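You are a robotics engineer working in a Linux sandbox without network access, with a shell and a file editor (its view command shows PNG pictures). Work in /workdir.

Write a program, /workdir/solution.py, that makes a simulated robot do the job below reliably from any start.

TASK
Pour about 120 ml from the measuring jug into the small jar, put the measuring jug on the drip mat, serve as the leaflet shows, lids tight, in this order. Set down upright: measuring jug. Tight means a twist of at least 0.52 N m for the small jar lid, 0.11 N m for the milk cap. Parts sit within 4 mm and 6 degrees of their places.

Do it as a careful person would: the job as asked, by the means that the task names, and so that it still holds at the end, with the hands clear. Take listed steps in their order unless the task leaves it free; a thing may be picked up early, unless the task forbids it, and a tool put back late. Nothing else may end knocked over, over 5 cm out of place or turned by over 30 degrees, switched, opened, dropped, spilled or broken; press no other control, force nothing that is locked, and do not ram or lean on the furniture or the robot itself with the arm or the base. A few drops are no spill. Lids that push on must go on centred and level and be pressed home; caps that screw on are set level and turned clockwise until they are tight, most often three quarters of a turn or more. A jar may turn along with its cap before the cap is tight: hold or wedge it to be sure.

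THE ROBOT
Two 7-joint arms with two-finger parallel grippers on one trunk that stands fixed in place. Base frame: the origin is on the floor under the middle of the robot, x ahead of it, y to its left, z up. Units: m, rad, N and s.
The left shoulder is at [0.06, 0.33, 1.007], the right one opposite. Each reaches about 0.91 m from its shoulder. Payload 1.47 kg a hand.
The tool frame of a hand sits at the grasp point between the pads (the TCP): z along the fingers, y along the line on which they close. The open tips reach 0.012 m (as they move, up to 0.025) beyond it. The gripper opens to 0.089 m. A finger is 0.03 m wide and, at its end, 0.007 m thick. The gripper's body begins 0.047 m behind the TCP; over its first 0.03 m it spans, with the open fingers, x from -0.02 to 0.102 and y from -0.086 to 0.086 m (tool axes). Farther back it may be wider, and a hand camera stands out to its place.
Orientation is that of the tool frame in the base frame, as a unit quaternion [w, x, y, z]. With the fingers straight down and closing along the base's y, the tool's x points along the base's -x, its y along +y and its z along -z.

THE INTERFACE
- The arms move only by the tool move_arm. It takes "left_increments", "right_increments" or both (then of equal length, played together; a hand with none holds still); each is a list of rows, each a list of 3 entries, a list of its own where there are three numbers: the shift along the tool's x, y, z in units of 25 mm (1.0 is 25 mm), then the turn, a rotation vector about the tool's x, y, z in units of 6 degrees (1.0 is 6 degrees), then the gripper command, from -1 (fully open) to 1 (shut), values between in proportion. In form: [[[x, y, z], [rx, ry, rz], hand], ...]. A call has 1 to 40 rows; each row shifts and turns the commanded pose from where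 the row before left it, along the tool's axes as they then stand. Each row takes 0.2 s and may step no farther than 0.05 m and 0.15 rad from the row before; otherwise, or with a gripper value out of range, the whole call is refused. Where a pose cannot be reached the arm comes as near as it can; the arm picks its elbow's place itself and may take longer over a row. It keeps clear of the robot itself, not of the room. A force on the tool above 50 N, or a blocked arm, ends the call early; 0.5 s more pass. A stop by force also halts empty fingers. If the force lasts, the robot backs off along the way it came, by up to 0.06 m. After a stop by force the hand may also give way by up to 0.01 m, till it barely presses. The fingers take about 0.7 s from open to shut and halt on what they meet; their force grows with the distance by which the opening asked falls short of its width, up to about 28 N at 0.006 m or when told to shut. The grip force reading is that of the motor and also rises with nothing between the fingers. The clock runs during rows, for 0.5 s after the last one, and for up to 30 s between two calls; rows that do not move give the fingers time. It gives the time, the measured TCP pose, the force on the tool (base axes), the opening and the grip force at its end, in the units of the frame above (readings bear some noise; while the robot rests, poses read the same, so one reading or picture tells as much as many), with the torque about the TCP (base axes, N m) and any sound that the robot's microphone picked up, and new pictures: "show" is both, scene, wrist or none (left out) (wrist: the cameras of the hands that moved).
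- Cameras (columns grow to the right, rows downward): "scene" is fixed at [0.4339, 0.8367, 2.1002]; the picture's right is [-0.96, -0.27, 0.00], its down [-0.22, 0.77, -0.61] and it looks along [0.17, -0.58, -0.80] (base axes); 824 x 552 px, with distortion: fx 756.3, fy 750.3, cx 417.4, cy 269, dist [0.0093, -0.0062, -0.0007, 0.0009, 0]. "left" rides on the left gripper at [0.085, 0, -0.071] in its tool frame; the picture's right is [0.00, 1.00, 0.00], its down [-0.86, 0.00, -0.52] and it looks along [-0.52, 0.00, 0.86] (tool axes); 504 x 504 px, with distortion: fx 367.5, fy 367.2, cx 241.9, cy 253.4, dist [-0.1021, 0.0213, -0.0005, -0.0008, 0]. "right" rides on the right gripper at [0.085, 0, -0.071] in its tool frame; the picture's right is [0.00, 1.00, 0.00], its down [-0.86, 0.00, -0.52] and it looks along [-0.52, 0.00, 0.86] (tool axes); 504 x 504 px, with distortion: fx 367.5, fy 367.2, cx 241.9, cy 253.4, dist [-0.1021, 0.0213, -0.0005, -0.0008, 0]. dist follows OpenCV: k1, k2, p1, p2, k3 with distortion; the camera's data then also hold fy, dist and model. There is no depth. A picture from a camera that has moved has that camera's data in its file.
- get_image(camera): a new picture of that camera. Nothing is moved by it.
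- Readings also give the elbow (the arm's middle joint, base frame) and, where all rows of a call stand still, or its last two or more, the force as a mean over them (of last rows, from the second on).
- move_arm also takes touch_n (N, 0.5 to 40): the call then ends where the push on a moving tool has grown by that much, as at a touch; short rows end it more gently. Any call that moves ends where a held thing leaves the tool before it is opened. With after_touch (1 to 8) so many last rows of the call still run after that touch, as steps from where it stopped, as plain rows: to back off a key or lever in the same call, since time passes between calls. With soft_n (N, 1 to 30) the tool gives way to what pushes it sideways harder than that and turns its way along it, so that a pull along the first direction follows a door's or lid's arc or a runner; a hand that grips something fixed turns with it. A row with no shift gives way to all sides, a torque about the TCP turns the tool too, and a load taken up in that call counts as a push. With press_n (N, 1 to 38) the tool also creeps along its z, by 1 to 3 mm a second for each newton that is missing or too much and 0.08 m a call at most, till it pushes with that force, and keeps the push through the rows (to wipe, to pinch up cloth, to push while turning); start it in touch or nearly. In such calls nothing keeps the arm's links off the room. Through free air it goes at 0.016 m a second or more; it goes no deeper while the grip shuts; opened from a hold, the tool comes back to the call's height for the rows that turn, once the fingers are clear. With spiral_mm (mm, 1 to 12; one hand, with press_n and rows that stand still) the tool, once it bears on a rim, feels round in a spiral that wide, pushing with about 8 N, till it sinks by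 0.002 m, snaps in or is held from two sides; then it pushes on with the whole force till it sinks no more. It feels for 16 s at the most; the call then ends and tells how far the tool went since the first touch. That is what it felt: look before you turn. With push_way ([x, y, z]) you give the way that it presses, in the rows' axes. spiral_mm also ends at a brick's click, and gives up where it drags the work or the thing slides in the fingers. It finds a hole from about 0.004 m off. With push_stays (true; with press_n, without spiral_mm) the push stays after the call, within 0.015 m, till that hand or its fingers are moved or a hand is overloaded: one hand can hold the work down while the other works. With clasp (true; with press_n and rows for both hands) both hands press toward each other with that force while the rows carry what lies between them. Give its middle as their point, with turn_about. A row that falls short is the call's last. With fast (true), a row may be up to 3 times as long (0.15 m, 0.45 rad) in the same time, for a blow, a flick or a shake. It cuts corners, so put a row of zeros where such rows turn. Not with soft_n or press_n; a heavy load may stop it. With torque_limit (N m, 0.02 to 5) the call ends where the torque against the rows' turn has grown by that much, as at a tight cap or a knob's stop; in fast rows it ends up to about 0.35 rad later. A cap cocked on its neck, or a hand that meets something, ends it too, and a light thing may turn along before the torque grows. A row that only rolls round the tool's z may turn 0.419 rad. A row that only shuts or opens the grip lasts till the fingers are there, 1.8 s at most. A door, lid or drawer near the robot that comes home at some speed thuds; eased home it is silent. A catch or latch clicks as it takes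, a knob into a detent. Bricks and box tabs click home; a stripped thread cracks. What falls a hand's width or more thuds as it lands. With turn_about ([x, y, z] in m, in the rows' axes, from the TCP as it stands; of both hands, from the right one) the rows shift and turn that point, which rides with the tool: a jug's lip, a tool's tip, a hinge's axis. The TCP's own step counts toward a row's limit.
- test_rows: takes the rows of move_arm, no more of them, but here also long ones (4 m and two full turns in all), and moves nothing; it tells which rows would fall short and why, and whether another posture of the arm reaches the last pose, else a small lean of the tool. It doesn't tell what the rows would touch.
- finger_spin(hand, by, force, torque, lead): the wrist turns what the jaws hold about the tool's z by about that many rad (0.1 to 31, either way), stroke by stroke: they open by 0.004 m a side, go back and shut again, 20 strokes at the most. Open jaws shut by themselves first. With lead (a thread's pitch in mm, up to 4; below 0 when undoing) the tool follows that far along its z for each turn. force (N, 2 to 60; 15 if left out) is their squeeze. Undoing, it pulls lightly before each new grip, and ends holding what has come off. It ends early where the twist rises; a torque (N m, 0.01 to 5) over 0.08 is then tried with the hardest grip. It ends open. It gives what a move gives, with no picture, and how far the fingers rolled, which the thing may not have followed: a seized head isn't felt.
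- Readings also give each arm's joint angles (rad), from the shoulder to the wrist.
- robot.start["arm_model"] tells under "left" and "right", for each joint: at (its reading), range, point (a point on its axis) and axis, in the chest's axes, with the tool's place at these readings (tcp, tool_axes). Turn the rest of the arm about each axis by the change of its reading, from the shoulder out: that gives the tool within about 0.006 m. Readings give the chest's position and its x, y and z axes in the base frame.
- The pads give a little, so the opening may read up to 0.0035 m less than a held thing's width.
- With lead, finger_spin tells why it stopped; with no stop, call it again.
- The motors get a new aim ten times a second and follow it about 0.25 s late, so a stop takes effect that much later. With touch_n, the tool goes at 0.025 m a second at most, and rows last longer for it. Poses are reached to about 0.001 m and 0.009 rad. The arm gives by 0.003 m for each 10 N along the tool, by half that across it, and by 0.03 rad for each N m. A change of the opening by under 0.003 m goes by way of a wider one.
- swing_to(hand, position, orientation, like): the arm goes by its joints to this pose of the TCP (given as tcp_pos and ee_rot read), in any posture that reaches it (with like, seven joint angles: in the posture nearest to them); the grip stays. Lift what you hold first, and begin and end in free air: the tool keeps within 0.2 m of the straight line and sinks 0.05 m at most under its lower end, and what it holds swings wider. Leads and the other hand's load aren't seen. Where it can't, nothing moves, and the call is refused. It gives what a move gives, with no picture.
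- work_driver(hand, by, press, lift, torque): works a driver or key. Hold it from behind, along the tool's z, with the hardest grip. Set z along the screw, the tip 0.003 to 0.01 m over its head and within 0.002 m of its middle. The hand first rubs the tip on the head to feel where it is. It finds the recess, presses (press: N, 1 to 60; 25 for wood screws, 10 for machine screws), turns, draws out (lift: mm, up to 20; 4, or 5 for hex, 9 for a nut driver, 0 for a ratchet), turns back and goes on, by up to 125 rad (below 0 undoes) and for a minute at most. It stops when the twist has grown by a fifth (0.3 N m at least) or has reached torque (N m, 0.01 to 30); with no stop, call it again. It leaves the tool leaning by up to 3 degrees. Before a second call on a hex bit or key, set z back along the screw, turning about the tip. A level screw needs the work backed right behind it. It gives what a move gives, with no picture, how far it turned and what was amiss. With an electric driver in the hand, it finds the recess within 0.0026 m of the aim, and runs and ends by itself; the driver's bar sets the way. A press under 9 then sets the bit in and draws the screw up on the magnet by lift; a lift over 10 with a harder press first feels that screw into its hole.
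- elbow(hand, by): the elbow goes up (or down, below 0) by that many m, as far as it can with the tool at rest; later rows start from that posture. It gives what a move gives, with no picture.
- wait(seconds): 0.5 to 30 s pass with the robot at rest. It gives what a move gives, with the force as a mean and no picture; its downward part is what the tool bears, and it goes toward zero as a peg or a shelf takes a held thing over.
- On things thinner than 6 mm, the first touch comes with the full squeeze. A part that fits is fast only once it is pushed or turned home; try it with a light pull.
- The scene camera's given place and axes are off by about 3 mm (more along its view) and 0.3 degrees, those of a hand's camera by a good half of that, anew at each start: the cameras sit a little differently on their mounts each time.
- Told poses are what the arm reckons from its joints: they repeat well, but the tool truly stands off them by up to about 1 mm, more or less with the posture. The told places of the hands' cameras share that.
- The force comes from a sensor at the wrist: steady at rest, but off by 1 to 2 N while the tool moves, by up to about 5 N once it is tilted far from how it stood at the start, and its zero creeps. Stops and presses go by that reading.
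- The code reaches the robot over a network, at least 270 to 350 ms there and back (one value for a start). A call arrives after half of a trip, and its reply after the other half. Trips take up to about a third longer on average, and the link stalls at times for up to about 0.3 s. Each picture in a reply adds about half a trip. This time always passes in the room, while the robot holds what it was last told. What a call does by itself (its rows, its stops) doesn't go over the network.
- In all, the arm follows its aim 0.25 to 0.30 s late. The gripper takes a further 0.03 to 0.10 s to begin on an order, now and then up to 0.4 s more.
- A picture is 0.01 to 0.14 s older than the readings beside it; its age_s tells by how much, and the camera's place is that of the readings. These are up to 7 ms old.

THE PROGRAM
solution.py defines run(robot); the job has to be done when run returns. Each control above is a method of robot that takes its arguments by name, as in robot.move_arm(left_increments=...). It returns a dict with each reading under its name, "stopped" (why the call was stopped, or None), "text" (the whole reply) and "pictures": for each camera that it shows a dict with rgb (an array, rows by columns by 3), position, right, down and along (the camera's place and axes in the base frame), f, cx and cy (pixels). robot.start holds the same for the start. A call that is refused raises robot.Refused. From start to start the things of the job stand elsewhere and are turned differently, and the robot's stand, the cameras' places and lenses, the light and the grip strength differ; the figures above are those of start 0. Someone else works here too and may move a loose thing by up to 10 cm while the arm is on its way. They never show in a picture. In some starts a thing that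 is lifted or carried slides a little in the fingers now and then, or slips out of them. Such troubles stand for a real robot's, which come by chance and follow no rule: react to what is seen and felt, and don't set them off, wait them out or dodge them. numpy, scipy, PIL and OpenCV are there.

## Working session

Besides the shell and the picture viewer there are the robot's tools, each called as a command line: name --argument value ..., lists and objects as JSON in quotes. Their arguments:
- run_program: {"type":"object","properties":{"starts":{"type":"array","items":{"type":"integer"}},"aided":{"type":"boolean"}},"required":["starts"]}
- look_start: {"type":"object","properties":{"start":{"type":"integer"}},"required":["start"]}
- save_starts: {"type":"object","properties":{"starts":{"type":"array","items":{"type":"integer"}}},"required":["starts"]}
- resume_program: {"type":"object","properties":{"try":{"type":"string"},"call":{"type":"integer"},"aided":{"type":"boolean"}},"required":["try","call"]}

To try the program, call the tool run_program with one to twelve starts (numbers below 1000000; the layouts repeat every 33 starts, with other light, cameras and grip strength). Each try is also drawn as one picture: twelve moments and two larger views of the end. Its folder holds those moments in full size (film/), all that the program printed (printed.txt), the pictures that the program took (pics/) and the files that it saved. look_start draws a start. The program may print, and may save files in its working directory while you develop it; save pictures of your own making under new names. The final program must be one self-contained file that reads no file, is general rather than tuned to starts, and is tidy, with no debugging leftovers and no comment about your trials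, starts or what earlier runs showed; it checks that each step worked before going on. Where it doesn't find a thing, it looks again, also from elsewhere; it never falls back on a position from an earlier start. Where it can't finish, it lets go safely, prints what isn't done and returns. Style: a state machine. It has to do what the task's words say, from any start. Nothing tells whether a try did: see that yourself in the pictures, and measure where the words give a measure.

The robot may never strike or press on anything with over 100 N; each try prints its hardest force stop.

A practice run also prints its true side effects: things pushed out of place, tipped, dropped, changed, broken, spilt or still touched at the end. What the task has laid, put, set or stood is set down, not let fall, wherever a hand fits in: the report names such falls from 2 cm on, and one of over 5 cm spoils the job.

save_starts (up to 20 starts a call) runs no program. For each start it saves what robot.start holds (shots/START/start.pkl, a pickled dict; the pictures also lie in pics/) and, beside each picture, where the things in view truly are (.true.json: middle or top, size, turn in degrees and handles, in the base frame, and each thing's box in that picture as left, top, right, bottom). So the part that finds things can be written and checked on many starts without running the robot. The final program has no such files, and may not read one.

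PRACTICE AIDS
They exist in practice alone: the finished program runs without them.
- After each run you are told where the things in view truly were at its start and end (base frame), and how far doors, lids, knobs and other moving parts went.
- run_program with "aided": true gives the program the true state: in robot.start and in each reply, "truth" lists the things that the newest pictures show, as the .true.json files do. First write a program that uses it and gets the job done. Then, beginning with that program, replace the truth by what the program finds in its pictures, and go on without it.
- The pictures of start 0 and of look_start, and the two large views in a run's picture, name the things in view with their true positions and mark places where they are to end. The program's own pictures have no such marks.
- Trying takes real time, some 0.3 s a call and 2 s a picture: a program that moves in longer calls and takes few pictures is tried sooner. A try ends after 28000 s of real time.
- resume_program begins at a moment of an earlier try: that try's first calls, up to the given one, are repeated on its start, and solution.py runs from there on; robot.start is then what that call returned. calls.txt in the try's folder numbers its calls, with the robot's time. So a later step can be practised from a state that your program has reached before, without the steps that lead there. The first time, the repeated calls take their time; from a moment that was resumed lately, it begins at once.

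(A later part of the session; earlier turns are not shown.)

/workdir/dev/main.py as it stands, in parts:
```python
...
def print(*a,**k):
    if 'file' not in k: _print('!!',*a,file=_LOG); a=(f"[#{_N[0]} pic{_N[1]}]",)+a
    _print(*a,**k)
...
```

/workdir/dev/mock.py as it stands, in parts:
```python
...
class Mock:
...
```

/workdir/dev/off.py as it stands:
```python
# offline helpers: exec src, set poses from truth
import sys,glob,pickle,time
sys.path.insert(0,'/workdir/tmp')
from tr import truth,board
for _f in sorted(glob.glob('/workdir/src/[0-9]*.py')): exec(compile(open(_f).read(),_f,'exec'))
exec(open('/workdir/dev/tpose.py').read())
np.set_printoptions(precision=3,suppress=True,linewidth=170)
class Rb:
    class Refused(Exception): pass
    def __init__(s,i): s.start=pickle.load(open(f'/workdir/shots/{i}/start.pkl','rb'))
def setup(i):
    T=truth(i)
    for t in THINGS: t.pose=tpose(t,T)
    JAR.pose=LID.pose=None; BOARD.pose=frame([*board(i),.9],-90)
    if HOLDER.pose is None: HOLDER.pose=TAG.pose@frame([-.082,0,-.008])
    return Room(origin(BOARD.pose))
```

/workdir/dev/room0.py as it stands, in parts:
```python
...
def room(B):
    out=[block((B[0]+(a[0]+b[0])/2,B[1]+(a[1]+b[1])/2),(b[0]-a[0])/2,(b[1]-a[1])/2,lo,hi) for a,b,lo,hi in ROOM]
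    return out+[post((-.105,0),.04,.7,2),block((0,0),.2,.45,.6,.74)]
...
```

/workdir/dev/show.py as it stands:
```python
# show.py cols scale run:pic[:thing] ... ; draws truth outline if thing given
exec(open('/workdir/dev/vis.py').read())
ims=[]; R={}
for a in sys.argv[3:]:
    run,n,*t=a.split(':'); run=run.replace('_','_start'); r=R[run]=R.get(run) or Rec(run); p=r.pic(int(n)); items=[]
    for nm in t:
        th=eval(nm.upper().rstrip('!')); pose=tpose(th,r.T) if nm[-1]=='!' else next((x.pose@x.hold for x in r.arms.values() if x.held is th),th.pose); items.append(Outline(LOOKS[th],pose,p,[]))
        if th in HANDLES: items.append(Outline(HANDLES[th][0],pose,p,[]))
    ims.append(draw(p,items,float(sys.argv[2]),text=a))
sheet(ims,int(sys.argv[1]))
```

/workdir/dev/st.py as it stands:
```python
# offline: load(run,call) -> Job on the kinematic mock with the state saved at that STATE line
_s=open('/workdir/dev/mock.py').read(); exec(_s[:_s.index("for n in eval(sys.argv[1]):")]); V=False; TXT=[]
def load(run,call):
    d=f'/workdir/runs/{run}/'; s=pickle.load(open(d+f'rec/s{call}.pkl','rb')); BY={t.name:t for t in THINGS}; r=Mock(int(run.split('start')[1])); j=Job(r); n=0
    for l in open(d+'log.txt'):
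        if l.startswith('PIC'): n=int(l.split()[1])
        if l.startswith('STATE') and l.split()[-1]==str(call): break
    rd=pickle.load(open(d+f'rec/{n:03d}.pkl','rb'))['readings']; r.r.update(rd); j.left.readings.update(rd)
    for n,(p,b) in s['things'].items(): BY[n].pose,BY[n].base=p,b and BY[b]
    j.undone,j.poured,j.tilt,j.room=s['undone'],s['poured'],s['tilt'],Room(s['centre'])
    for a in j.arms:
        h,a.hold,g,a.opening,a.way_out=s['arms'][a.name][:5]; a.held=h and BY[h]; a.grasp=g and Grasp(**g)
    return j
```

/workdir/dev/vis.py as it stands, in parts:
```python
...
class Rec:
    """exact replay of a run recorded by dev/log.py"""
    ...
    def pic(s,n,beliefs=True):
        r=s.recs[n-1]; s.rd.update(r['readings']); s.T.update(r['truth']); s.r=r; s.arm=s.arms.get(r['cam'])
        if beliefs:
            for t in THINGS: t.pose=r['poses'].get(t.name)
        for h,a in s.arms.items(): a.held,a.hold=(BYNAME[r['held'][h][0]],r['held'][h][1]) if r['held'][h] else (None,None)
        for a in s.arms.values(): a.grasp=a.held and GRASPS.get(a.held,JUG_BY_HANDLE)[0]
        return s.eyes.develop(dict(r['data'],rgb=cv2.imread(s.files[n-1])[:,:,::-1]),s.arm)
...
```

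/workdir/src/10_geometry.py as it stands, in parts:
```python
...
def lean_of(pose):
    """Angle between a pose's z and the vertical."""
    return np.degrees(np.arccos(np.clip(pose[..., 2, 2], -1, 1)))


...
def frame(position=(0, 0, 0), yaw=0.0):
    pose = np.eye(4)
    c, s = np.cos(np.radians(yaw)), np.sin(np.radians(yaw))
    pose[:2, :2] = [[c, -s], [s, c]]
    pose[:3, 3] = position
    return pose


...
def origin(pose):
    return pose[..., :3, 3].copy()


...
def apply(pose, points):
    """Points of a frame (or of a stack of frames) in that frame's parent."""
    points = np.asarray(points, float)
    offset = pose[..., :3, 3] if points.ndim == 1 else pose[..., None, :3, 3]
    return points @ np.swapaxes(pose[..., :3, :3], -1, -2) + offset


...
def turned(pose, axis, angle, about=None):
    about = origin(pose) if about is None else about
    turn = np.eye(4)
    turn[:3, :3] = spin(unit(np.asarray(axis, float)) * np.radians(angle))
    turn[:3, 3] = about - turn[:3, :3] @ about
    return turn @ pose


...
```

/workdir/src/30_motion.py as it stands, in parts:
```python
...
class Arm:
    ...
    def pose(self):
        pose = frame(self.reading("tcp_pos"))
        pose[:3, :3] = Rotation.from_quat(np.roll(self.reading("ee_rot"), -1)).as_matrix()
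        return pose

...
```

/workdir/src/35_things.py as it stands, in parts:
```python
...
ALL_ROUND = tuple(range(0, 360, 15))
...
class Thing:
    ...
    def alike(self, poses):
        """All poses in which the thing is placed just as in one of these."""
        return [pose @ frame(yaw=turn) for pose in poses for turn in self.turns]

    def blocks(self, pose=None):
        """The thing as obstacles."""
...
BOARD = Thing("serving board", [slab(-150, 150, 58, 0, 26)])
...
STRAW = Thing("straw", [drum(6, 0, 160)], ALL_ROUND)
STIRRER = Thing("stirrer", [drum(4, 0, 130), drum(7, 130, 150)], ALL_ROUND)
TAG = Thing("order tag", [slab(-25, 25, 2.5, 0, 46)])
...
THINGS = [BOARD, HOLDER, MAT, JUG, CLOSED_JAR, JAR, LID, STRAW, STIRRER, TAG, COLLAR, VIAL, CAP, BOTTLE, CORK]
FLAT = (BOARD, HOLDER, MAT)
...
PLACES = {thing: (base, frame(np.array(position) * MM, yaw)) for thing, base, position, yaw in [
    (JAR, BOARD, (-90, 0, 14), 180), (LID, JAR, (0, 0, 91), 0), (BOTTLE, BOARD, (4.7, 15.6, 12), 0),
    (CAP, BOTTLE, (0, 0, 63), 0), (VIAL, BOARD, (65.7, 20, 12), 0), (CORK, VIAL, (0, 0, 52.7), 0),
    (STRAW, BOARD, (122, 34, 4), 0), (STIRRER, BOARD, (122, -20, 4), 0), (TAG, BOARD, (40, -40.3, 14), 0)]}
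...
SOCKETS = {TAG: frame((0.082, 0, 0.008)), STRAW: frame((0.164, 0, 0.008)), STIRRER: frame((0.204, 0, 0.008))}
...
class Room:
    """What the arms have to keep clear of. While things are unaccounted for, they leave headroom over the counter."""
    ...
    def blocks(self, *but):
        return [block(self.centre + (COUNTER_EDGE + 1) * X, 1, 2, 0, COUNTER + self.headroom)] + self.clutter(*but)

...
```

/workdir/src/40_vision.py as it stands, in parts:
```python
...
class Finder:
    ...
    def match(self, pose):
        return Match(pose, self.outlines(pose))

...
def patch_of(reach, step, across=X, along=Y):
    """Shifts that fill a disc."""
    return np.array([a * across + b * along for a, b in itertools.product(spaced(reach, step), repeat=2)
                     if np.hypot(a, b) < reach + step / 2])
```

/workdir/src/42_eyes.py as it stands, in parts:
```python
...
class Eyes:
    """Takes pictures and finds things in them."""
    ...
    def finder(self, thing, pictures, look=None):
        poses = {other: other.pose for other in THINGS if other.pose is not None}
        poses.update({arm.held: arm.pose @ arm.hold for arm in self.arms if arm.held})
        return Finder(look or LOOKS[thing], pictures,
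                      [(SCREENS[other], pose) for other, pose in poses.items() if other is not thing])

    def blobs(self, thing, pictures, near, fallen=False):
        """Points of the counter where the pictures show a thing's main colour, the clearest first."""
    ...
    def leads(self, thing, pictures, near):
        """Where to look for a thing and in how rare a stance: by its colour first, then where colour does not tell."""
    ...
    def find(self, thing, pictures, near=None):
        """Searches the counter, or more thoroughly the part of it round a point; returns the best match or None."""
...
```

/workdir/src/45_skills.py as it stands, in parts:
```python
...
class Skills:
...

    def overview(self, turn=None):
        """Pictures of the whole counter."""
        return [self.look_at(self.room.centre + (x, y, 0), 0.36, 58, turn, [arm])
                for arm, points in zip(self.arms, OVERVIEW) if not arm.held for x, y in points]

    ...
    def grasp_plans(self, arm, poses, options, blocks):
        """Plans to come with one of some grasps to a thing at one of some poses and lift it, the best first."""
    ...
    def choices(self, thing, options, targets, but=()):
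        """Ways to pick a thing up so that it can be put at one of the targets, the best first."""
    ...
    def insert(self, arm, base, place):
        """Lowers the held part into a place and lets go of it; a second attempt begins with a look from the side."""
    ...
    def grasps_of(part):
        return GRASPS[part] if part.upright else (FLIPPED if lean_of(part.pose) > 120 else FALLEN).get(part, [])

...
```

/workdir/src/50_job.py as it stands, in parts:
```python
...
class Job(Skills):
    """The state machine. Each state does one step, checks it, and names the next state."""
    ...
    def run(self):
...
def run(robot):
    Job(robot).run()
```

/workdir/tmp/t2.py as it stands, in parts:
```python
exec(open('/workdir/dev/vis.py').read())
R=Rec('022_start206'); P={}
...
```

```bash
cd /workdir && cat src/40_vision.py; sed -n 95,160p src/38_looks.py
```

```text
# ------------------------------------------------------------------------------------------------- vision

STRAY = 0.13
CERTAIN, SURE, LIKELY = 0.62, 0.52, 0.35
HANDLE_SEEN = 22
JAR_FLOOR, JAR_ML_PER_M = 0.0062, 2700
FILLINGS = np.arange(0, 190, 0.5)
RAY = np.cumsum(np.minimum(1.5 * 1.25 ** np.arange(40), 5)) * MM
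# Two convex pieces of a finger, by their corners: half its breadth, out from the pad, back from the tip (mm).
FINGER_PIECES = [[(15.5, 0, 0), (15.5, 8, 0), (15.5, 0, 40), (15.5, 14, 40), (8, 15, 9)],
                 [(18, 3, 38), (12, 21, 32), (14, 40, 62), (18, 3, 50)]]


def sample(image, pixels):
    """An image's values at pixel positions; zero outside of it."""
    flat = pixels.reshape(-1, 2).astype(np.float32)
    sheet = np.zeros((len(flat) // 256 + 1, 256, 2), np.float32)
    sheet.reshape(-1, 2)[:len(flat)] = flat
    values = cv2.remap(image, sheet, None, cv2.INTER_LINEAR)
    return values.reshape((-1,) + image.shape[2:])[:len(flat)].reshape(pixels.shape[:-1] + image.shape[2:])


def blurred(image, sigma):
    return cv2.GaussianBlur(image, (0, 0), sigma)


def likeness(seen, colours):
    """How well colours that are seen agree with the given ones, which glare may have paled."""
    colours = np.asarray(colours)
    miss = seen - colours
    paling = (np.array(WHITE) - colours) * (0.5, 0.5, 0)
    share = np.clip((miss * paling).sum(-1) / ((paling ** 2).sum(-1) + 1e-6), -0.3, 1)
    miss = miss - share[..., None] * paling
    tolerance = 0.06 + 0.15 * norm(colours[..., :2])
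    return np.exp(-0.5 * ((norm(miss[..., :2]) / tolerance) ** 2 + (miss[..., 2] / 0.5) ** 2))


def distinctness(seen, colour, background):
    """How much more like a colour than like their background the colours that are seen are."""
    lead = likeness(seen, colour) - np.maximum(likeness(seen, background), likeness(seen, BARE))
    return np.clip(lead / (1.01 - likeness(np.array(colour), background)), 0, 1)


class Picture:
    """A camera's picture, with its edges, its colours, and the parts of it that the robot itself covers."""

    def __init__(self, data, camera, arm):
        self.axes, self.eye = camera[:3, :3].T, origin(camera)
        self.arm, self.tool = arm, arm and arm.pose
        self.focal = np.array([data["f"], data.get("fy", data["f"])])
        self.centre = np.array([data["cx"], data["cy"]]) - 0.5
        self.distortion = data.get("dist", np.zeros(5))
        self.rgb = np.asarray(data["rgb"], np.float32)
        self.tones = np.log(blurred(self.rgb, 1.2) + 6) @ np.array([[1, 0, 1 / 3], [-1, -1, 1 / 3], [0, 1, 1 / 3]], "f")
        self.counter_tone = None
        smooth = blurred(self.rgb, 0.7)
        self.slopes = [cv2.Sobel(smooth, -1, dx, 1 - dx, scale=1 / 8) for dx in (1, 0)]
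        gx, gy = self.slopes
        xx, xy, yy = (blurred((a * b).sum(2), 0.8) for a, b in ((gx, gx), (gx, gy), (gy, gy)))
        self.faint = (3 * np.percentile(xx + yy, 30) + (blurred(self.rgb.mean(2), 3) / 50) ** 2).astype("f")
        self.edges = blurred(np.dstack([xx - yy, 2 * xy]) / (xx + yy + self.faint)[..., None], 1.2)
        self.free_depth = np.full(self.rgb.shape[:2], 9, np.float32)

    def project(self, points):
        local = (points - self.eye) @ self.axes.T
        depth = np.maximum(local[..., 2], 1e-3)
        x, y = np.clip(local[..., 0] / depth, -3, 3), np.clip(local[..., 1] / depth, -3, 3)
        k1, k2, p1, p2, k3 = self.distortion
        r = np.minimum(x * x + y * y, 1.5)
        gain = 1 + r * (k1 + r * (k2 + r * k3)) + 2 * (p1 * y + p2 * x)
        return np.stack([x * gain + p2 * r, y * gain + p1 * r], -1) * self.focal + self.centre

    def depth(self, points):
        return (points - self.eye) @ self.axes[2]

    def shows(self, points):
        depth = self.depth(points)
        return (depth > 0.03) & (depth < sample(self.free_depth, np.round(self.project(points))))

    def cover_balls(self, centres, radii):
        depths, pixels = self.depth(centres), self.project(centres)
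        for i in np.argsort(-depths):
            if depths[i] > radii[i]:
                size = int(self.focal[0] * radii[i] / depths[i]) + 2
                cv2.circle(self.free_depth, pixels[i].astype(int).tolist(), size, float(depths[i] - radii[i]), -1)

    def cover_fingers(self, tool, width):
        for side, piece in itertools.product((-1, 1), FINGER_PIECES):
            corners = [(sign * half * MM, side * (width / 2 + out * MM), tip_reach(width) - back * MM)
                       for half, out, back in piece for sign in (-1, 1)]
            if piece is FINGER_PIECES[1]:
                corners += [(x, side * y, -0.06) for x in (-0.02, 0.02) for y in (0.012, 0.07)]
            hull = cv2.convexHull(self.project(apply(tool, corners)).astype(np.int32))
            cv2.fillConvexPoly(self.free_depth, hull, 0)
            cv2.polylines(self.free_depth, [hull], True, 0, 5)

    def colours(self, points):
        return np.maximum(sample(self.tones, self.project(points)) - self.counter_tone, (-9, -0.6, -9))


class Outline:
    """The lines and patches of a thing that a picture would show if the thing had a given pose."""

    def __init__(self, look, pose, picture, others):
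        self.picture = picture
        eye = apply(inverse(pose), picture.eye)
        middles, spans, radii, slopes = np.split(look.lines, [3, 6, 7], 1)
        axes = unit(spans)
        along = ((eye - middles) * axes).sum(1, keepdims=True)
        toward = eye - middles - along * axes
        cosine = (abs(radii) + slopes * along) / np.maximum(norm(toward), 1e-9)[:, None]
        sine = np.sign(radii) * np.sqrt(np.maximum(1 - cosine ** 2, 0))
        outward = cosine * unit(toward) + sine * np.cross(axes, unit(toward))
        spots, normals, colours = np.split(look.patches, 3, 1)
        areas = (normals * unit(eye - spots)).sum(1) - 0.25 * norm(normals)
        points = np.concatenate([middles + abs(radii) * outward, spots])
        seen = np.concatenate([abs(cosine[:, 0]) < 1, areas > 0]) & picture.shows(apply(pose, points))
        rays = points[seen, None] + unit(eye - points[seen])[:, None] * RAY[:, None]
        hidden = look.contains(rays, -0.0003)
        for other, place in others:
            a, b = apply(pose, look.middle) - picture.eye, apply(place, other.middle) - picture.eye
            if len(rays) and norm(unit(a) - unit(b)) < look.extent / norm(a) + other.extent / norm(b):
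                hidden |= other.contains(apply(inverse(place) @ pose, rays), 0.0)
        seen[seen] = ~hidden.any(1)
        points, lines, patches = apply(pose, points), seen[:len(middles)], seen[len(middles):]
        self.points, self.spots = points[:len(middles)][lines], points[len(middles):][patches]
        self.cores = apply(pose, middles[lines])
        self.colours, self.areas = colours[patches], areas[patches] / (areas[patches].sum() + 1e-9)
        spans = (spans + slopes * outward * norm(spans)[:, None])[lines] @ pose[:3, :3].T
        strokes = picture.project(self.points + spans / 2) - picture.project(self.points - spans / 2)
        self.lengths, self.normals = norm(strokes), unit(strokes[:, ::-1] * (1, -1))

    def on_edges(self, shifts):
        """The share of the lines that run near edges, for each shift of the thing."""
        nx, ny = self.normals.T
        wanted = np.column_stack([nx * nx - ny * ny, 2 * nx * ny]) * self.lengths[:, None] / (self.lengths.sum() + 1e-9)
        return (sample(self.picture.edges, self.picture.project(self.points + shifts[:, None])) * wanted).sum((1, 2))

    def in_colour(self, shifts=np.zeros(3)):
        """The share of the patches that have their colour, for each shift of the thing."""
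        if not len(self.spots):
            return 0.5
        return likeness(self.picture.colours(self.spots + shifts[..., None, :]), self.colours) @ self.areas

    def sharpness(self):
        """For each line, how clearly it lies on an edge."""
        misses, clarity = self.misses(2.5)
        return clarity * np.exp(-(misses / 1.5) ** 2)

    def glassiness(self):
        """For each line, how much it looks like the rim of glass: a faint edge, dark on the line or pale inside it."""
        across = self.picture.project(self.points)[:, None] + np.arange(-3, 4)[:, None] * self.normals[:, None]
        light = np.log(sample(self.picture.rgb, across).mean(2) + 6)
        dark = light @ (0.22, 0.28, -0.25, -0.5, -0.25, 0.28, 0.22) / (0.06 + abs(light @ (1, 1, 0, 0, 0, -1, -1)))
        inward = 0.55 * (self.cores - self.points)
        red, blue, bright = (self.picture.colours(self.points + inward) - self.picture.colours(self.points - inward)).T
        faint = np.exp(-(bright / 0.3) ** 2 - ((blue - red) / 0.5) ** 2)
        return 2 * self.sharpness() * faint * np.clip(np.maximum(dark, (blue - red) / 0.11), -1, 1)

    def closeness(self):
        """The share of the lines that lie right on edges, once a small error of the camera's aim is allowed for."""
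        misses, clarity = self.misses(2.5)
        weighted = self.normals.T * clarity * self.lengths
        aim = np.linalg.solve(weighted @ self.normals + 0.1 * self.lengths.sum() * np.eye(2), weighted @ misses)
        return np.average(clarity * np.exp(-((misses - self.normals @ aim) / 1.5) ** 2), weights=self.lengths)

    def misses(self, reach):
        """For each line, how many pixels off the best edge within reach is, and how clear that edge is."""
        picture, steps = self.picture, np.arange(-reach - 1, reach + 1.1, 0.5)
        pixels = picture.project(self.points)
        across = pixels[:, None] + steps[:, None] * self.normals[:, None]
        along = (self.normals[:, ::-1] * (1, -1) * np.clip(self.lengths / 3, 0.7, 2)[:, None])[:, None]
        gx, gy = (sum(sample(slope, across + k * along) for k in (-1, 0, 1)) / 3 for slope in picture.slopes)
        nx, ny = self.normals.T[:, :, None, None]
        strength, skew = norm(gx * nx + gy * ny), norm(gx * ny - gy * nx)
        before, here, after = strength[:, :-2], strength[:, 1:-1], strength[:, 2:]
        peaks = here * ((here >= before) & (here > after) & (here > 1.5 * skew[:, 1:-1]))
        best = np.arange(len(pixels)), np.argmax(np.sqrt(peaks) * np.exp(-(steps[1:-1] / reach) ** 2), 1)
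        fraction = (after - before)[best] / np.maximum(2 * (2 * here - before - after)[best], 1e-6)
        clarity = peaks[best] ** 2 / (peaks[best] ** 2 + sample(picture.faint, pixels) + 1e-6)
        return steps[1:-1][best[1]] + 0.5 * np.clip(fraction, -0.5, 0.5), clarity

    def rates(self, pivot):
        """How many pixels each line moves across itself as the thing shifts, and as it turns about a point."""
        pixels = self.picture.project(self.points)
        shifts = np.stack([((self.picture.project(self.points + 1e-5 * axis) - pixels) * self.normals).sum(1) / 1e-5
                           for axis in (X, Y, Z)], 1)
        return np.hstack([shifts, np.cross(self.points - pivot, shifts)])


class Freedom:
    """How far a pose may be off: shifts (mm) along, and turns (degrees) about, the axes of a frame."""

    def __init__(self, shifts, turns, axes=np.eye(3), pivot=None):
        both = np.kron(np.eye(2), axes)
        self.stiffness = both @ np.diag(np.concatenate([np.array(shifts) * MM, np.radians(turns)]) ** -2) @ both.T
        self.pivot = pivot


RESTING = Freedom((30, 30, 0.3), (0.15, 0.15, 20))
LEANING = Freedom((30, 30, 6), (15, 15, 20))


class Match:
    """How well pictures bear out a pose of a thing."""

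    def __init__(self, pose, outlines):
        self.pose = pose
        lengths = np.array([outline.lengths.sum() for outline in outlines])
        lines, colours = np.array([(outline.closeness(), outline.in_colour()) for outline in outlines]).reshape(-1, 2).T
        self.length = lengths.sum()
        self.lines, self.colours = lines @ lengths / (self.length + 20), colours @ lengths / (self.length + 20)
        self.quality = 0.7 * self.lines + 0.3 * self.colours
        self.evidence = (self.quality - 0.3) * np.sqrt(self.length) * (1.1 if lean_of(pose) < 35 else 1)
        self.handle_seen = True


class Finder:
    """Fits the pose of one look to a set of pictures; others lists the looks and poses of what may hide it."""

    def __init__(self, look, pictures, others=()):
        self.look, self.pictures, self.others = look, pictures, others

    def outlines(self, pose):
        outlines = [Outline(self.look, pose, picture, self.others) for picture in self.pictures]
        return [outline for outline in outlines if outline.lengths.sum() > 1]

    def match(self, pose):
        return Match(pose, self.outlines(pose))

    def scan(self, poses, shifts):
        """The poses, each moved by the shift that suits it best; the likeliest first."""
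        found = []
        for pose in poses:
            total, length = np.zeros(len(shifts)), 20
            for outline in self.outlines(pose):
                merit = 0.75 * outline.on_edges(shifts) + 0.25 * outline.in_colour(shifts) - 0.2
                total += merit * outline.lengths.sum()
                length += outline.lengths.sum()
            found.append((total.max() / np.sqrt(length), shifted(pose, shifts[np.argmax(total)])))
        return [pose for _, pose in sorted(found, key=lambda entry: -entry[0])]

    def refine(self, pose, freedom=RESTING, expected=None, reaches=(5, 4, 3, 2.5, 2)):
        """Draws the outline onto the pictures' edges, by least squares."""
        expected = pose if expected is None else expected
        anchor = self.look.middle if freedom.pivot is None else apply(inverse(expected), freedom.pivot)
        for reach in reaches:
            outlines, pivot = self.outlines(pose), apply(pose, anchor)
            if not outlines:
                break
            misses, clarity = np.hstack([outline.misses(reach) for outline in outlines])
            rates = np.concatenate([outline.rates(pivot) for outline in outlines])
            trust = clarity * np.concatenate([outline.lengths for outline in outlines]) / 8
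            drift = np.concatenate([pivot - apply(expected, anchor), expected[:3, :3] @ turn_between(expected, pose)])
            step = np.zeros(6)
            for scale in reach, reach / 2, reach / 3:
                weighted = rates.T * trust / (1 + ((misses - rates @ step) / scale) ** 2)
                step = np.linalg.solve(weighted @ rates + freedom.stiffness,
                                       weighted @ misses - freedom.stiffness @ drift)
            pose = shifted(turned(pose, step[3:], np.degrees(norm(step[3:])), pivot), step[:3])
        return self.match(pose)


def patch_of(reach, step, across=X, along=Y):
    """Shifts that fill a disc."""
    return np.array([a * across + b * along for a, b in itertools.product(spaced(reach, step), repeat=2)
                     if np.hypot(a, b) < reach + step / 2])
    top = low + 14
    return (look.solid((radius, low), (radius, top)).ring(radius, low + 0.8).ring(radius - 0.1, top)
            .wall((radius, low + 1), (radius, top - 1), colour=colour).wall((radius - 2, top), (0, top), colour=colour))


def jar_handle(look):
    return look.wire((34, 0, 73.5), (48, 0, 73.8), (53.5, 0, 70), (55.3, 0, 63), (55.3, 0, 42), (53.5, 0, 36),
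                     (48, 0, 32.3), (34, 0, 28.3), radius=4.9)


def jug_handle(look):
    return look.wire((46, 0, 112), (58, 0, 111), (65, 0, 107), (68.5, 0, 100), (68.5, 0, 68), (63.5, 0, 35), radius=4.7)


def glass_jar(look):
    return jar_handle(look).wall((31.7, 4), (31.7, 77)).ring(31.3, 0.7)


def serving_board():
    look = Look(5, (26, 116, 300, TEAK)).box(-150, 150, 58, 0, 26, TEAK).oblong(14, 66, -43.45, -37.15, 26)
    for part, diameter in (JAR, 66.5), (BOTTLE, 42), (VIAL, 30), (STRAW, 13.5), (STIRRER, 9.5):
        look.ring(diameter / 2, 26, *PLACES[part][1][:2, 3] / MM)
    return look


LOOKS = {
    BOARD: serving_board(),
    HOLDER: Look(6, (8, 64, 440, WHITE)).box(-220, 220, 32, 0, 8, WHITE).box(150, 218, 16, 8, 30, WHITE)
    .box(52, 113, 10, 8, 18, WHITE),
    MAT: Look(5, (4, 110, 110, RED)).box(-55, 55, 55, 0, 6, RED, corner=10),
    JUG: jug_handle(Look(4, (20, 60, 60, GREY))).wall((33, 2), (36, 34), colour=GREY).wall((36, 34), (42.5, 116))
    .ring(32.7, 0.3).ring(44.3, 121),
    CLOSED_JAR: closure(glass_jar(Look(4, (100, 56, 56, GREEN))), 31.3, 91, GREEN),
    JAR: glass_jar(Look(4)).wall((28.2, 88), (28.2, 101)).ring(28.2, 102).ring(25.4, 102).ring(31.7, 78),
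    LID: closure(Look(3, (10, 56, 56, GREEN)), 31.3, 0, GREEN).ring(29.5, 0),
    CAP: closure(Look(2.5, (10, 28, 28, BLUE)), 16.25, 0, BLUE).ring(14, 0),
    BOTTLE: Look(2.5, (22, 32, 32, CREAM)).solid((19, 0), (20, 2), (20, 45), (12.4, 58), (12, 74))
    .wall((20, 2), (20, 45), (13, 57), colour=CREAM).wall((12.35, 60), (12.35, 73), colour=WHITE)
    .ring(19.7, 1.5).ring(12, 74).ring(8.8, 74),
    VIAL: Look(2.5, (16, 22, 22, ORANGE)).solid((14, 0), (14, 46), (11.6, 53), (11.6, 62))
    .wall((14, 1), (14, 44), colour=ORANGE).wall((14, 46), (11.6, 53), (11.6, 62), colour=WHITE)
    .ring(13.8, 1).ring(14, 46).ring(11.4, 62).ring(8.1, 62),
    CORK: Look(2, (13, 18, 18, BROWN)).solid((7.2, 0), (7.5, 8.9), (12, 9), (12, 19.5), (10.5, 21))
    .wall((7.5, 0), (7.5, 9), colour=BIRCH).wall((7.5, 9), (12, 9), (12, 19.5), (0, 19.5), colour=BROWN)
    .ring(7, 0).ring(12, 9.1).ring(11.8, 19.6),
    COLLAR: Look(2.5, (14, 34, 34, YELLOW)).solid((18.4, 0), (18.4, 18))
    .wall((18.4, 0), (18.4, 18), (8, 18), colour=YELLOW).ring(18.4, 0.6).ring(18.2, 18).ring(6, 18),
    STRAW: Look(4, (6, 10, 10, STEEL)).solid((6, 0), (6, 160)).wall((6, 0), (6, 160), colour=STEEL)
    .ring(6, 0).ring(6, 160).ring(4.7, 160),
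    STIRRER: Look(3, (5, 8, 8, BIRCH)).solid((3, 0), (4, 2), (4, 126), (7, 132), (7, 146), (5, 150))
    .wall((4, 2), (4, 126), (7, 132), (7, 146), colour=BIRCH).ring(3.9, 1).ring(5, 150),
    TAG: Look(2.5, (5, 40, 40, BLACK)).box(-25, 25, 2.5, 0, 46, BLACK).oblong(-25, 25, -2.5, 2.5, 0)}
for corner_x, corner_y in itertools.product((-25, 25), (-2.5, 2.5)):
    LOOKS[TAG].wire((corner_x, corner_y, 1), (corner_x, corner_y, 45))
    LOOKS[TAG].add_patches(np.array([(corner_x / 2, corner_y, z) for z in (8, 20)]), corner_y * Y, BLACK)
# A handle is looked for only where it stands out from its vessel.
HANDLES = {JUG: (jug_handle(Look(4)), Look(4).solid((36, 0), (46, 122)).wall((36, 0), (46, 122)))}
HANDLES[JAR] = HANDLES[CLOSED_JAR] = (jar_handle(Look(1.5)), Look(4).solid((35, -2), (35, 107)))
# What each thing hides of others.
SCREENS = {**LOOKS, JUG: HANDLES[JUG][1]}
# The outline of the wide open fingers, in the tool frame.
FINGERS = Look(2)
for mirror, ends in itertools.product((1, -1), [
        ((9.7, 45, 11.8), (-12.3, 45, 11.8)), ((-15.5, 45, 7.3), (-15.5, 45, -17.7)),
        ((13.7, 47.5, 12.6), (13.7, 52, 12.6)), ((13.7, 53.35, 9.3), (13.7, 53.35, 2.3))]):
    FINGERS.wire(*np.array(ends) * (1, mirror, 1))
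```

```bash
cd /workdir && sed -n 50,90p dev/vis.py | cut -c1-220; cat > tmp/g1.py <<'EOF'
import pickle,glob,re,numpy as np
for r in sorted(glob.glob('/workdir/runs/027*')):
    for l in open(r+'/printed.txt'):
        m=re.match(r'\[#\d+ pic(\d+)\] DROPPED (straw|stirrer|order tag)',l)
        if m:
            n=int(m[1])
            for k in range(n+1,n+12):
                try: s=pickle.load(open(r+f'/rec/{k:03d}.pkl','rb'))
                except: break
                t=[v for a,v in s['truth'].items() if m[2].split()[-1] in a]
                if t: print(r[-3:],m[2],n,k,{a:b for a,b in t[0].items() if a not in('name','box')},'B',s['poses']['serving board'][:2,3].round(3),'H',s['poses']['garnish holder'][:2,3].round(3)); break
EOF
python tmp/g1.py
```

```text
        for t in THINGS:
            if t is not BOARD and tpose(t,TT) is not None: t.pose=tpose(t,TT)
        if JAR.pose is not None and LID.pose is not None and norm(origin(LID.pose)-origin(JAR.pose)-.091*Z)<.0025: JAR.pose=LID.pose=None
        else: CLOSED_JAR.pose=None
        yield f,e,a,e.develop(d,a),ctx,T
BYNAME={t.name:t for t in THINGS}
class Rec:
    """exact replay of a run recorded by dev/log.py"""
    def __init__(s,run):
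        s.dir=d=f'/workdir/runs/{run}'; s.start=pickle.load(open(d+'/rec/start.pkl','rb')); s.rd=dict(s.start); s.no=int(run.split('start')[1].split('_')[0])
        s.arms={h:Arm(s,h,s.rd) for h in('left','right')}; s.eyes=Eyes(s,list(s.arms.values()))
        s.recs=[pickle.load(open(f,'rb')) for f in sorted(glob.glob(d+'/rec/[0-9]*.pkl'))]
        s.files=sorted((f for f in glob.glob(d+'/pics/*.png') if '/000_' not in f),key=lambda f:int(f.split('/')[-1].split('_')[0]))[-len(s.recs):]
        for t in THINGS: t.pose=None
        s.first=[s.eyes.develop(s.start['pictures'][c],s.arms.get(c)) for c in('scene','left','right') if c in s.start['pictures']]
        s.eyes.room=Room(board(s.no%33)); s.T={t['name']:t for t in s.start.get('truth',[])}
    def pic(s,n,beliefs=True):
        r=s.recs[n-1]; s.rd.update(r['readings']); s.T.update(r['truth']); s.r=r; s.arm=s.arms.get(r['cam'])
        if beliefs:
            for t in THINGS: t.pose=r['poses'].get(t.name)
        for h,a in s.arms.items(): a.held,a.hold=(BYNAME[r['held'][h][0]],r['held'][h][1]) if r['held'][h] else (None,None)
        for a in s.arms.values(): a.grasp=a.held and GRASPS.get(a.held,JUG_BY_HANDLE)[0]
        return s.eyes.develop(dict(r['data'],rgb=cv2.imread(s.files[n-1])[:,:,::-1]),s.arm)
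def runs(pat): return [d.split('/')[-1] for d in sorted(glob.glob('/workdir/runs/'+pat))]
260 straw 12 13 {'centre': [0.627, -0.084, 1.006], 'size': [0.012, 0.012, 0.16], 'yaw': -120.0, 'tilt': 0, 'foot_top_z': [0.926, 1.086]} B [0.665 0.03 ] H [0.529 0.07 ]
262 straw 10 11 {'centre': [0.696, 0.176, 0.932], 'size': [0.012, 0.012, 0.16], 'yaw': -57.0, 'tilt': 90, 'foot_top_z': [0.924, 0.939]} B [0.665 0.23 ] H [0.53 0.27]
262 stirrer 38 39 {'centre': [0.585, 0.163, 0.906], 'size': [0.014, 0.014, 0.15], 'yaw': -12.0, 'tilt': 89, 'foot_top_z': [0.896, 0.915]} B [0.666 0.229] H [0.53 0.27]
264 straw 10 11 {'centre': [0.638, -0.036, 0.98], 'size': [0.012, 0.012, 0.16], 'yaw': -84.0, 'tilt': 0, 'foot_top_z': [0.9, 1.06]} B [0.715 0.079] H [0.585 0.112]
266 straw 12 13 {'centre': [0.526, -0.091, 0.98], 'size': [0.012, 0.012, 0.16], 'yaw': -89.0, 'tilt': 0, 'foot_top_z': [0.9, 1.06]} B [0.614 0.03 ] H [0.479 0.07 ]
267 order tag 28 29 {'centre': [0.627, 0.134, 0.907], 'size': [0.05, 0.005, 0.046], 'yaw': -90.0, 'tilt': 77, 'foot_top_z': [0.9, 0.915]} B [0.715 0.18 ] H [0.579 0.22 ]
274 straw 13 14 {'centre': [0.578, 0.064, 1.006], 'size': [0.012, 0.012, 0.16], 'yaw': -77.0, 'tilt': 0, 'foot_top_z': [0.926, 1.086]} B [0.615 0.18 ] H [0.479 0.22 ]
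274 stirrer 79 80 {'centre': [0.521, -0.043, 0.912], 'size': [0.014, 0.014, 0.15], 'yaw': -167.0, 'tilt': 90, 'foot_top_z': [0.902, 0.922]} B [0.615 0.18 ] H [0.479 0.22 ]
279 order tag 20 21 {'centre': [0.538, 0.078, 0.923], 'size': [0.05, 0.005, 0.046], 'yaw': -92.0, 'tilt': 0, 'foot_top_z': [0.9, 0.946]} B [0.615 0.13 ] H [0.498 0.155]
284 straw 12 13 {'centre': [0.558, 0.073, 0.932], 'size': [0.012, 0.012, 0.16], 'yaw': -85.0, 'tilt': 90, 'foot_top_z': [0.924, 0.939]} B [0.565 0.18 ] H [0.43 0.22]
```

```bash
cd /workdir && python - <<'EOF'
import sys; sys.path.insert(0,'/workdir/dev'); from ed import Ed
e=Ed(42)
e('''    poses = [] if thing in SOCKETS else [frame(foot)]
''','''    poses = [frame(foot)]
''')
e('''        if thing in FLAT or lean_of(pose) < 4:
            return True
''','''        if thing in FLAT or lean_of(pose) < 4 and thing not in SOCKETS:
            return True
''')
EOF
cat > tmp/g2.py <<'EOF'
import sys
exec(open('/workdir/dev/vis.py').read())
C=[(260,STRAW,13),(262,STRAW,11),(262,STIRRER,39),(264,STRAW,11),(266,STRAW,13),(267,TAG,29),(274,STRAW,14),(274,STIRRER,80),(279,TAG,21),(284,STRAW,13)]
for no,t,k in [C[i] for i in eval(sys.argv[1])]:
    R=Rec(f'027_start{no}'); P={}
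    for n in range(1,9): R.pic(n)
    ns=[n for n in range(k,min(k+9,len(R.recs))+1)]
    for n in ns: P[n]=R.pic(n)
    R.pic(k); near=t.middle; tr=[v for a,v in R.T.items() if t.name.split()[-1] in a][0]
    print(no,t.name,tr['centre'],tr['tilt'],'near',near.round(3))
    ov=[n for n in ns if 'overview' in R.recs[n-1]['ctx']][:6]
    for sel,nr in ([k],near),(ns[:3],near),(ov,None):
        if not sel: continue
        t0=time.process_time(); m=R.eyes.find(t,[P[n] for n in sel],nr)
        print('   ',sel,m and (round(m.quality,2),round(m.lines,2),round(m.colours,2),(1000*(apply(m.pose,t.height/2*Z)-tr['centre'])).round(0),round(lean_of(m.pose))),round(time.process_time()-t0,1))
EOF
nproc; (python tmp/g2.py "range(5)" > tmp/a.txt 2>&1 &  python tmp/g2.py "range(5,10)" > tmp/b.txt 2>&1; wait); cat tmp/a.txt tmp/b.txt | sed 's/np.float64//g; s/array//g'
```

```text
2
260 straw [0.627, -0.084, 1.006] 0 near [ 0.663 -0.088  0.98 ]
    [13] ((0.59), (0.6), (0.58), ([-74.,  24., -92.]), 90) 1.7
    [13, 14, 15] ((0.65), (0.68), (0.59), ([-0., -0., -0.]), 0) 5.3
    [16, 17, 18, 19, 20, 21] ((0.5), (0.47), (0.58), ([-135.,  107., -100.]), 90) 8.5
262 straw [0.696, 0.176, 0.932] 90 near [0.663 0.118 0.98 ]
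    [11] ((0.49), (0.49), (0.48), ([-141.,  -30.,  -18.]), 90) 3.8
    [11, 12, 13] ((0.44), (0.41), (0.51), ([-141.,  -27.,  -18.]), 90) 12.8
    [14, 15, 16, 17, 18, 19] ((0.47), (0.39), (0.67), ([-114., -375.,  -26.]), 90) 8.4
262 stirrer [0.585, 0.163, 0.906] 89 near [0.613 0.092 0.975]
    [39] ((0.67), (0.62), (0.78), ([ 2., -0.,  1.]), 90) 1.7
    [39, 40, 41] ((0.66), (0.56), (0.88), ([-2.,  1.,  1.]), 90) 1.6
    [41, 42, 43, 44, 45, 46] ((0.64), (0.57), (0.82), ([-3.,  1.,  1.]), 90) 5.6
264 straw [0.638, -0.036, 0.98] 0 near [ 0.692 -0.041  0.98 ]
    [11] ((0.71), (0.66), (0.84), ([ 1.,  0., -0.]), 0) 1.3
    [11, 12, 13] ((0.76), (0.72), (0.85), ([ 1., -1., -0.]), 0) 2.6
    [13, 14, 15, 16, 17, 18] ((0.73), (0.7), (0.8), ([-0., -0.,  0.]), 0) 6.9
266 straw [0.526, -0.091, 0.98] 0 near [ 0.587 -0.091  0.98 ]
    [13] ((0.64), (0.55), (0.83), ([-1.,  0., -0.]), 0) 1.3
    [13, 14, 15] ((0.7), (0.66), (0.82), ([ 0., -0., -0.]), 0) 6.3
    [16, 17, 18, 19, 20, 21] ((0.62), (0.6), (0.66), ([-1., -0.,  0.]), 0) 6.3
267 order tag [0.627, 0.134, 0.907] 77 near [0.623 0.144 0.923]
    [29] ((0.66), (0.64), (0.69), ([-2., -0., -5.]), 90) 0.4
    [29, 30, 31] ((0.51), (0.52), (0.49), ([-10.,   2.,   4.]), 90) 4.1
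    [31, 32, 33, 34, 35, 36] ((0.62), (0.62), (0.61), ([ 2.,  1., -5.]), 90) 1.8
274 straw [0.578, 0.064, 1.006] 0 near [0.614 0.061 0.98 ]
    [14] ((0.56), (0.63), (0.38), ([ 0., -2., -0.]), 0) 3.3
    [14, 15, 16] ((0.6), (0.71), (0.35), ([ 0., -0.,  0.]), 0) 11.1
    [17, 18, 19, 20, 21, 22] ((0.36), (0.29), (0.53), ([182., -61., -26.]), 0) 7.4
274 stirrer [0.521, -0.043, 0.912] 90 near [0.552 0.041 0.975]
    [80] ((0.66), (0.62), (0.75), ([-1.,  2., -1.]), 90) 1.3
    [80, 81, 82] ((0.61), (0.53), (0.8), ([-1.,  3., -1.]), 90) 9.2
    [82, 83, 84, 85, 86, 87] ((0.62), (0.54), (0.8), ([-1., -0., -1.]), 90) 13.1
279 order tag [0.538, 0.078, 0.923] 0 near [0.556 0.085 0.923]
    [21] ((0.47), (0.43), (0.57), ([10., 14.,  5.]), 90) 2.3
    [21, 22, 23] ((0.4), (0.31), (0.63), ([10.,  1.,  5.]), 90) 5.7
    [24, 25, 26, 27, 28, 29] ((0.46), (0.37), (0.66), ([ 13.,   0., -12.]), 90) 6.0
284 straw [0.558, 0.073, 0.932] 90 near [0.552 0.062 0.98 ]
    [13] ((0.41), (0.39), (0.46), ([-103.,    6.,   48.]), 0) 0.7
    [13, 14, 15] ((0.42), (0.4), (0.47), ([-117.,  -60.,   48.]), 0) 9.0
    [16, 17, 18, 19, 20, 21] None 7.9
```

```bash
cd /workdir && python - <<'EOF'
import sys; sys.path.insert(0,'/workdir/dev'); from ed import Ed
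e=Ed(42)
e('''    poses = [frame(foot)]
''','''    poses = [frame(foot, yaw) for yaw in (ALL_ROUND[:12] if thing is TAG else (0,))]
''')
e('''            return [(2, point) for point in blobs[:3]] + [(0, point) for point in around if thing not in FLAT]
''','''            return [(2, point) for point in blobs[:3]] + [(0, point) for point in around if thing not in FLAT] + [
                (1, point) for point in near + patch_of(0.06, 0.06) if thing is STRAW]
''')
EOF
cat > tmp/g3.py <<'EOF'
import sys
exec(open('/workdir/dev/st.py').read())
def atpic(run,n):
    d=f'/workdir/runs/{run}/'; BY={t.name:t for t in THINGS}; r=Mock(int(run.split('start')[1])); j=Job(r)
    s=pickle.load(open(d+f'rec/{n:03d}.pkl','rb')); rd=s['readings']; r.r.update(rd); j.left.readings.update(rd)
    for k,p in s['poses'].items(): BY[k].pose=p; BY[k].base=None
    j.room=Room(origin(BOARD.pose)); return j,s
C=[(260,STRAW,13),(262,STRAW,11),(262,STIRRER,39),(264,STRAW,11),(266,STRAW,13),(267,TAG,29),(274,STRAW,14),(274,STIRRER,80),(279,TAG,21),(284,STRAW,13)]
for no,t,k in C:
    j,s=atpic(f'027_start{no}',k); tr=[v for a,v in s['truth'].items() if t.name.split()[-1] in a][0]
    if t is STIRRER: STRAW.pose=BOARD.pose@PLACES[STRAW][1]
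    for flip in (0,180) if tr['tilt'] else (0,):
        t.pose=frame(tr['centre'],tr['yaw']+flip+(90 if t is not TAG else 0)*(tr['tilt']>0))@turned(frame(),X,tr['tilt'])@frame(-t.height/2*Z)
        base,place=PLACES[t]; blocks=j.room.blocks(t)
        picks=[len(j.grasp_plans(a,t.alike([t.pose]),j.grasps_of(t),blocks)) for a in j.arms]
        pl=[len(j.grasp_plans(a,t.alike([base.pose@place]),j.grasps_of(t),blocks)) for a in j.arms]
        ch=j.choices(t,j.grasps_of(t),[base.pose@place])
        print(no,t.name,tr['tilt'],'axis',t.pose[:3,2].round(1),'picks',picks,'places',pl,'choices',len(ch),ch and round(ch[0].cost,1))
EOF
(python tmp/g2.py "[1,8,9,5]" > tmp/a.txt 2>&1 &  python tmp/g3.py > tmp/b.txt 2>&1; wait); cat tmp/a.txt tmp/b.txt | sed 's/np.float64//g; s/array//g'
```

```text
262 straw [0.696, 0.176, 0.932] 90 near [0.663 0.118 0.98 ]
    [11] ((0.49), (0.49), (0.48), ([-141.,  -30.,  -18.]), 90) 7.8
    [11, 12, 13] ((0.51), (0.56), (0.4), ([ 1., -0., -0.]), 90) 23.0
    [14, 15, 16, 17, 18, 19] ((0.47), (0.39), (0.67), ([-114., -375.,  -26.]), 90) 7.7
279 order tag [0.538, 0.078, 0.923] 0 near [0.556 0.085 0.923]
    [21] ((0.6), (0.51), (0.8), ([-5., 13.,  8.]), 0) 8.9
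    [21, 22, 23] ((0.62), (0.59), (0.7), ([-0.,  1., -0.]), 0) 1.8
    [24, 25, 26, 27, 28, 29] ((0.53), (0.6), (0.37), ([-1.,  1., -0.]), 0) 21.7
284 straw [0.558, 0.073, 0.932] 90 near [0.552 0.062 0.98 ]
    [13] ((0.41), (0.39), (0.46), ([-103.,    6.,   48.]), 0) 0.7
    [13, 14, 15] ((0.49), (0.43), (0.64), ([-87.,  83., -26.]), 90) 21.1
    [16, 17, 18, 19, 20, 21] None 8.4
267 order tag [0.627, 0.134, 0.907] 77 near [0.623 0.144 0.923]
    [29] ((0.66), (0.64), (0.69), ([-2., -0., -5.]), 90) 0.4
    [29, 30, 31] ((0.51), (0.52), (0.49), ([-10.,   2.,   4.]), 90) 16.4
    [31, 32, 33, 34, 35, 36] ((0.62), (0.62), (0.61), ([ 2.,  1., -5.]), 90) 2.4
260 straw 0 axis [0. 0. 1.] picks [43, 79] places [28, 59] choices 12 1.5
262 straw 90 axis [ 0.5 -0.8  0. ] picks [0, 0] places [100, 92] choices 0 []
262 straw 90 axis [-0.5  0.8  0. ] picks [12, 0] places [100, 92] choices 12 6.3
262 stirrer 89 axis [ 1.  -0.2  0. ] picks [0, 0] places [100, 97] choices 0 []
262 stirrer 89 axis [-1.   0.2  0. ] picks [0, 0] places [100, 97] choices 0 []
264 straw 0 axis [0. 0. 1.] picks [60, 71] places [19, 33] choices 8 1.7
266 straw 0 axis [0. 0. 1.] picks [72, 100] places [40, 77] choices 10 1.3
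267 order tag 77 axis [-1.  -0.   0.2] picks [0, 0] places [12, 12] choices 0 []
267 order tag 77 axis [ 1.  -0.   0.2] picks [0, 0] places [12, 12] choices 0 []
274 straw 0 axis [0. 0. 1.] picks [99, 66] places [76, 39] choices 13 1.4
274 stirrer 90 axis [-1.  -0.2  0. ] picks [16, 16] places [100, 92] choices 20 3.5
274 stirrer 90 axis [1.  0.2 0. ] picks [0, 0] places [100, 92] choices 0 []
279 order tag 0 axis [0. 0. 1.] picks [14, 9] places [21, 15] choices 23 4.3
284 straw 90 axis [ 0.1 -1.   0. ] picks [0, 4] places [100, 86] choices 4 6.7
284 straw 90 axis [-0.1  1.   0. ] picks [11, 0] places [100, 86] choices 11 6.6
```

```bash
cd /workdir && python dev/show.py 3 0.75 027_284:13 027_284:14 027_284:15 027_267:29 027_267:30 027_262:40
```

```text
(no output)
```

View /workdir/tmp/m.png

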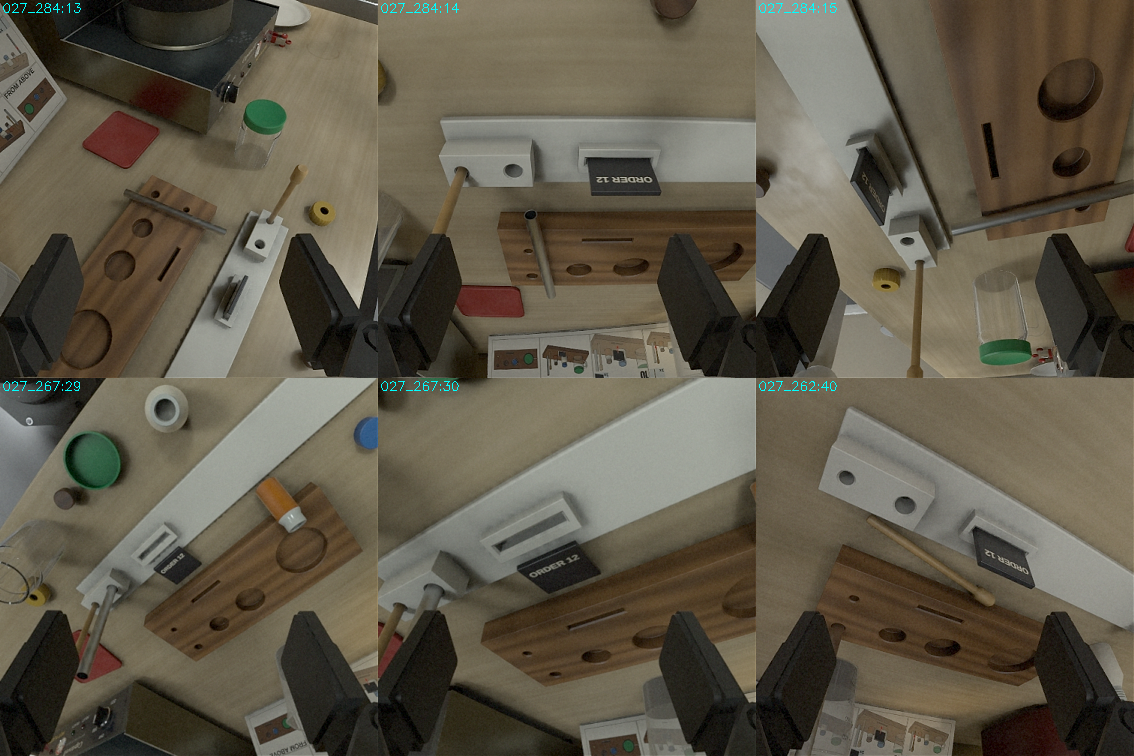

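```bash
cd /workdir && cat > tmp/g4.py <<'EOF'
import sys
exec(open('/workdir/dev/vis.py').read())
R=Rec('027_start284'); P={}
for n in range(1,9): R.pic(n)
for n in range(13,22): P[n]=R.pic(n); print(n,[(v['centre'],v['yaw']) for a,v in R.r['truth'].items() if 'straw' in a])
R.pic(13); t=STRAW; near=t.middle
_hr=Eyes.has_room
def hr(s,th,p):
    r=_hr(s,th,p); m=s.finder(th,PP).match(p); print('  cand',apply(p,.08*Z).round(3),round(lean_of(p)),round(m.quality,2),round(m.lines,2),round(m.length),r); return r
Eyes.has_room=hr
PP=[P[13]]
print([(r,p.round(3)) for r,p in R.eyes.leads(t,PP,near)[:4]])
R.eyes.find(t,PP,near)
EOF
python tmp/g4.py | sed 's/np.float64//g; s/array//g'
```

```text
13 [([0.558, 0.073, 0.932], -85.0)]
14 [([0.558, 0.073, 0.932], -85.0)]
15 [([0.558, 0.073, 0.932], -85.0)]
16 [([0.558, 0.073, 0.932], -85.0)]
17 [([0.558, 0.073, 0.932], -85.0)]
18 [([0.558, 0.073, 0.932], -85.0)]
19 [([0.558, 0.073, 0.932], -85.0)]
20 [([0.558, 0.073, 0.932], -85.0)]
21 [([0.558, 0.073, 0.932], -85.0)]
[(2, ([0.494, 0.056, 0.906])), (2, ([0.458, 0.048, 0.914])), (2, ([0.514, 0.072, 0.932])), (0, ([0.533, 0.043, 0.98 ]))]
  cand [0.455 0.079 0.98 ] 0 0.41 0.39 245 True
  cand [0.462 0.083 0.906] 90 0.4 0.33 195 True
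  cand [0.462 0.083 0.906] 90 0.38 0.29 213 True
  cand [0.46  0.084 0.906] 90 0.67 0.72 178 False
```

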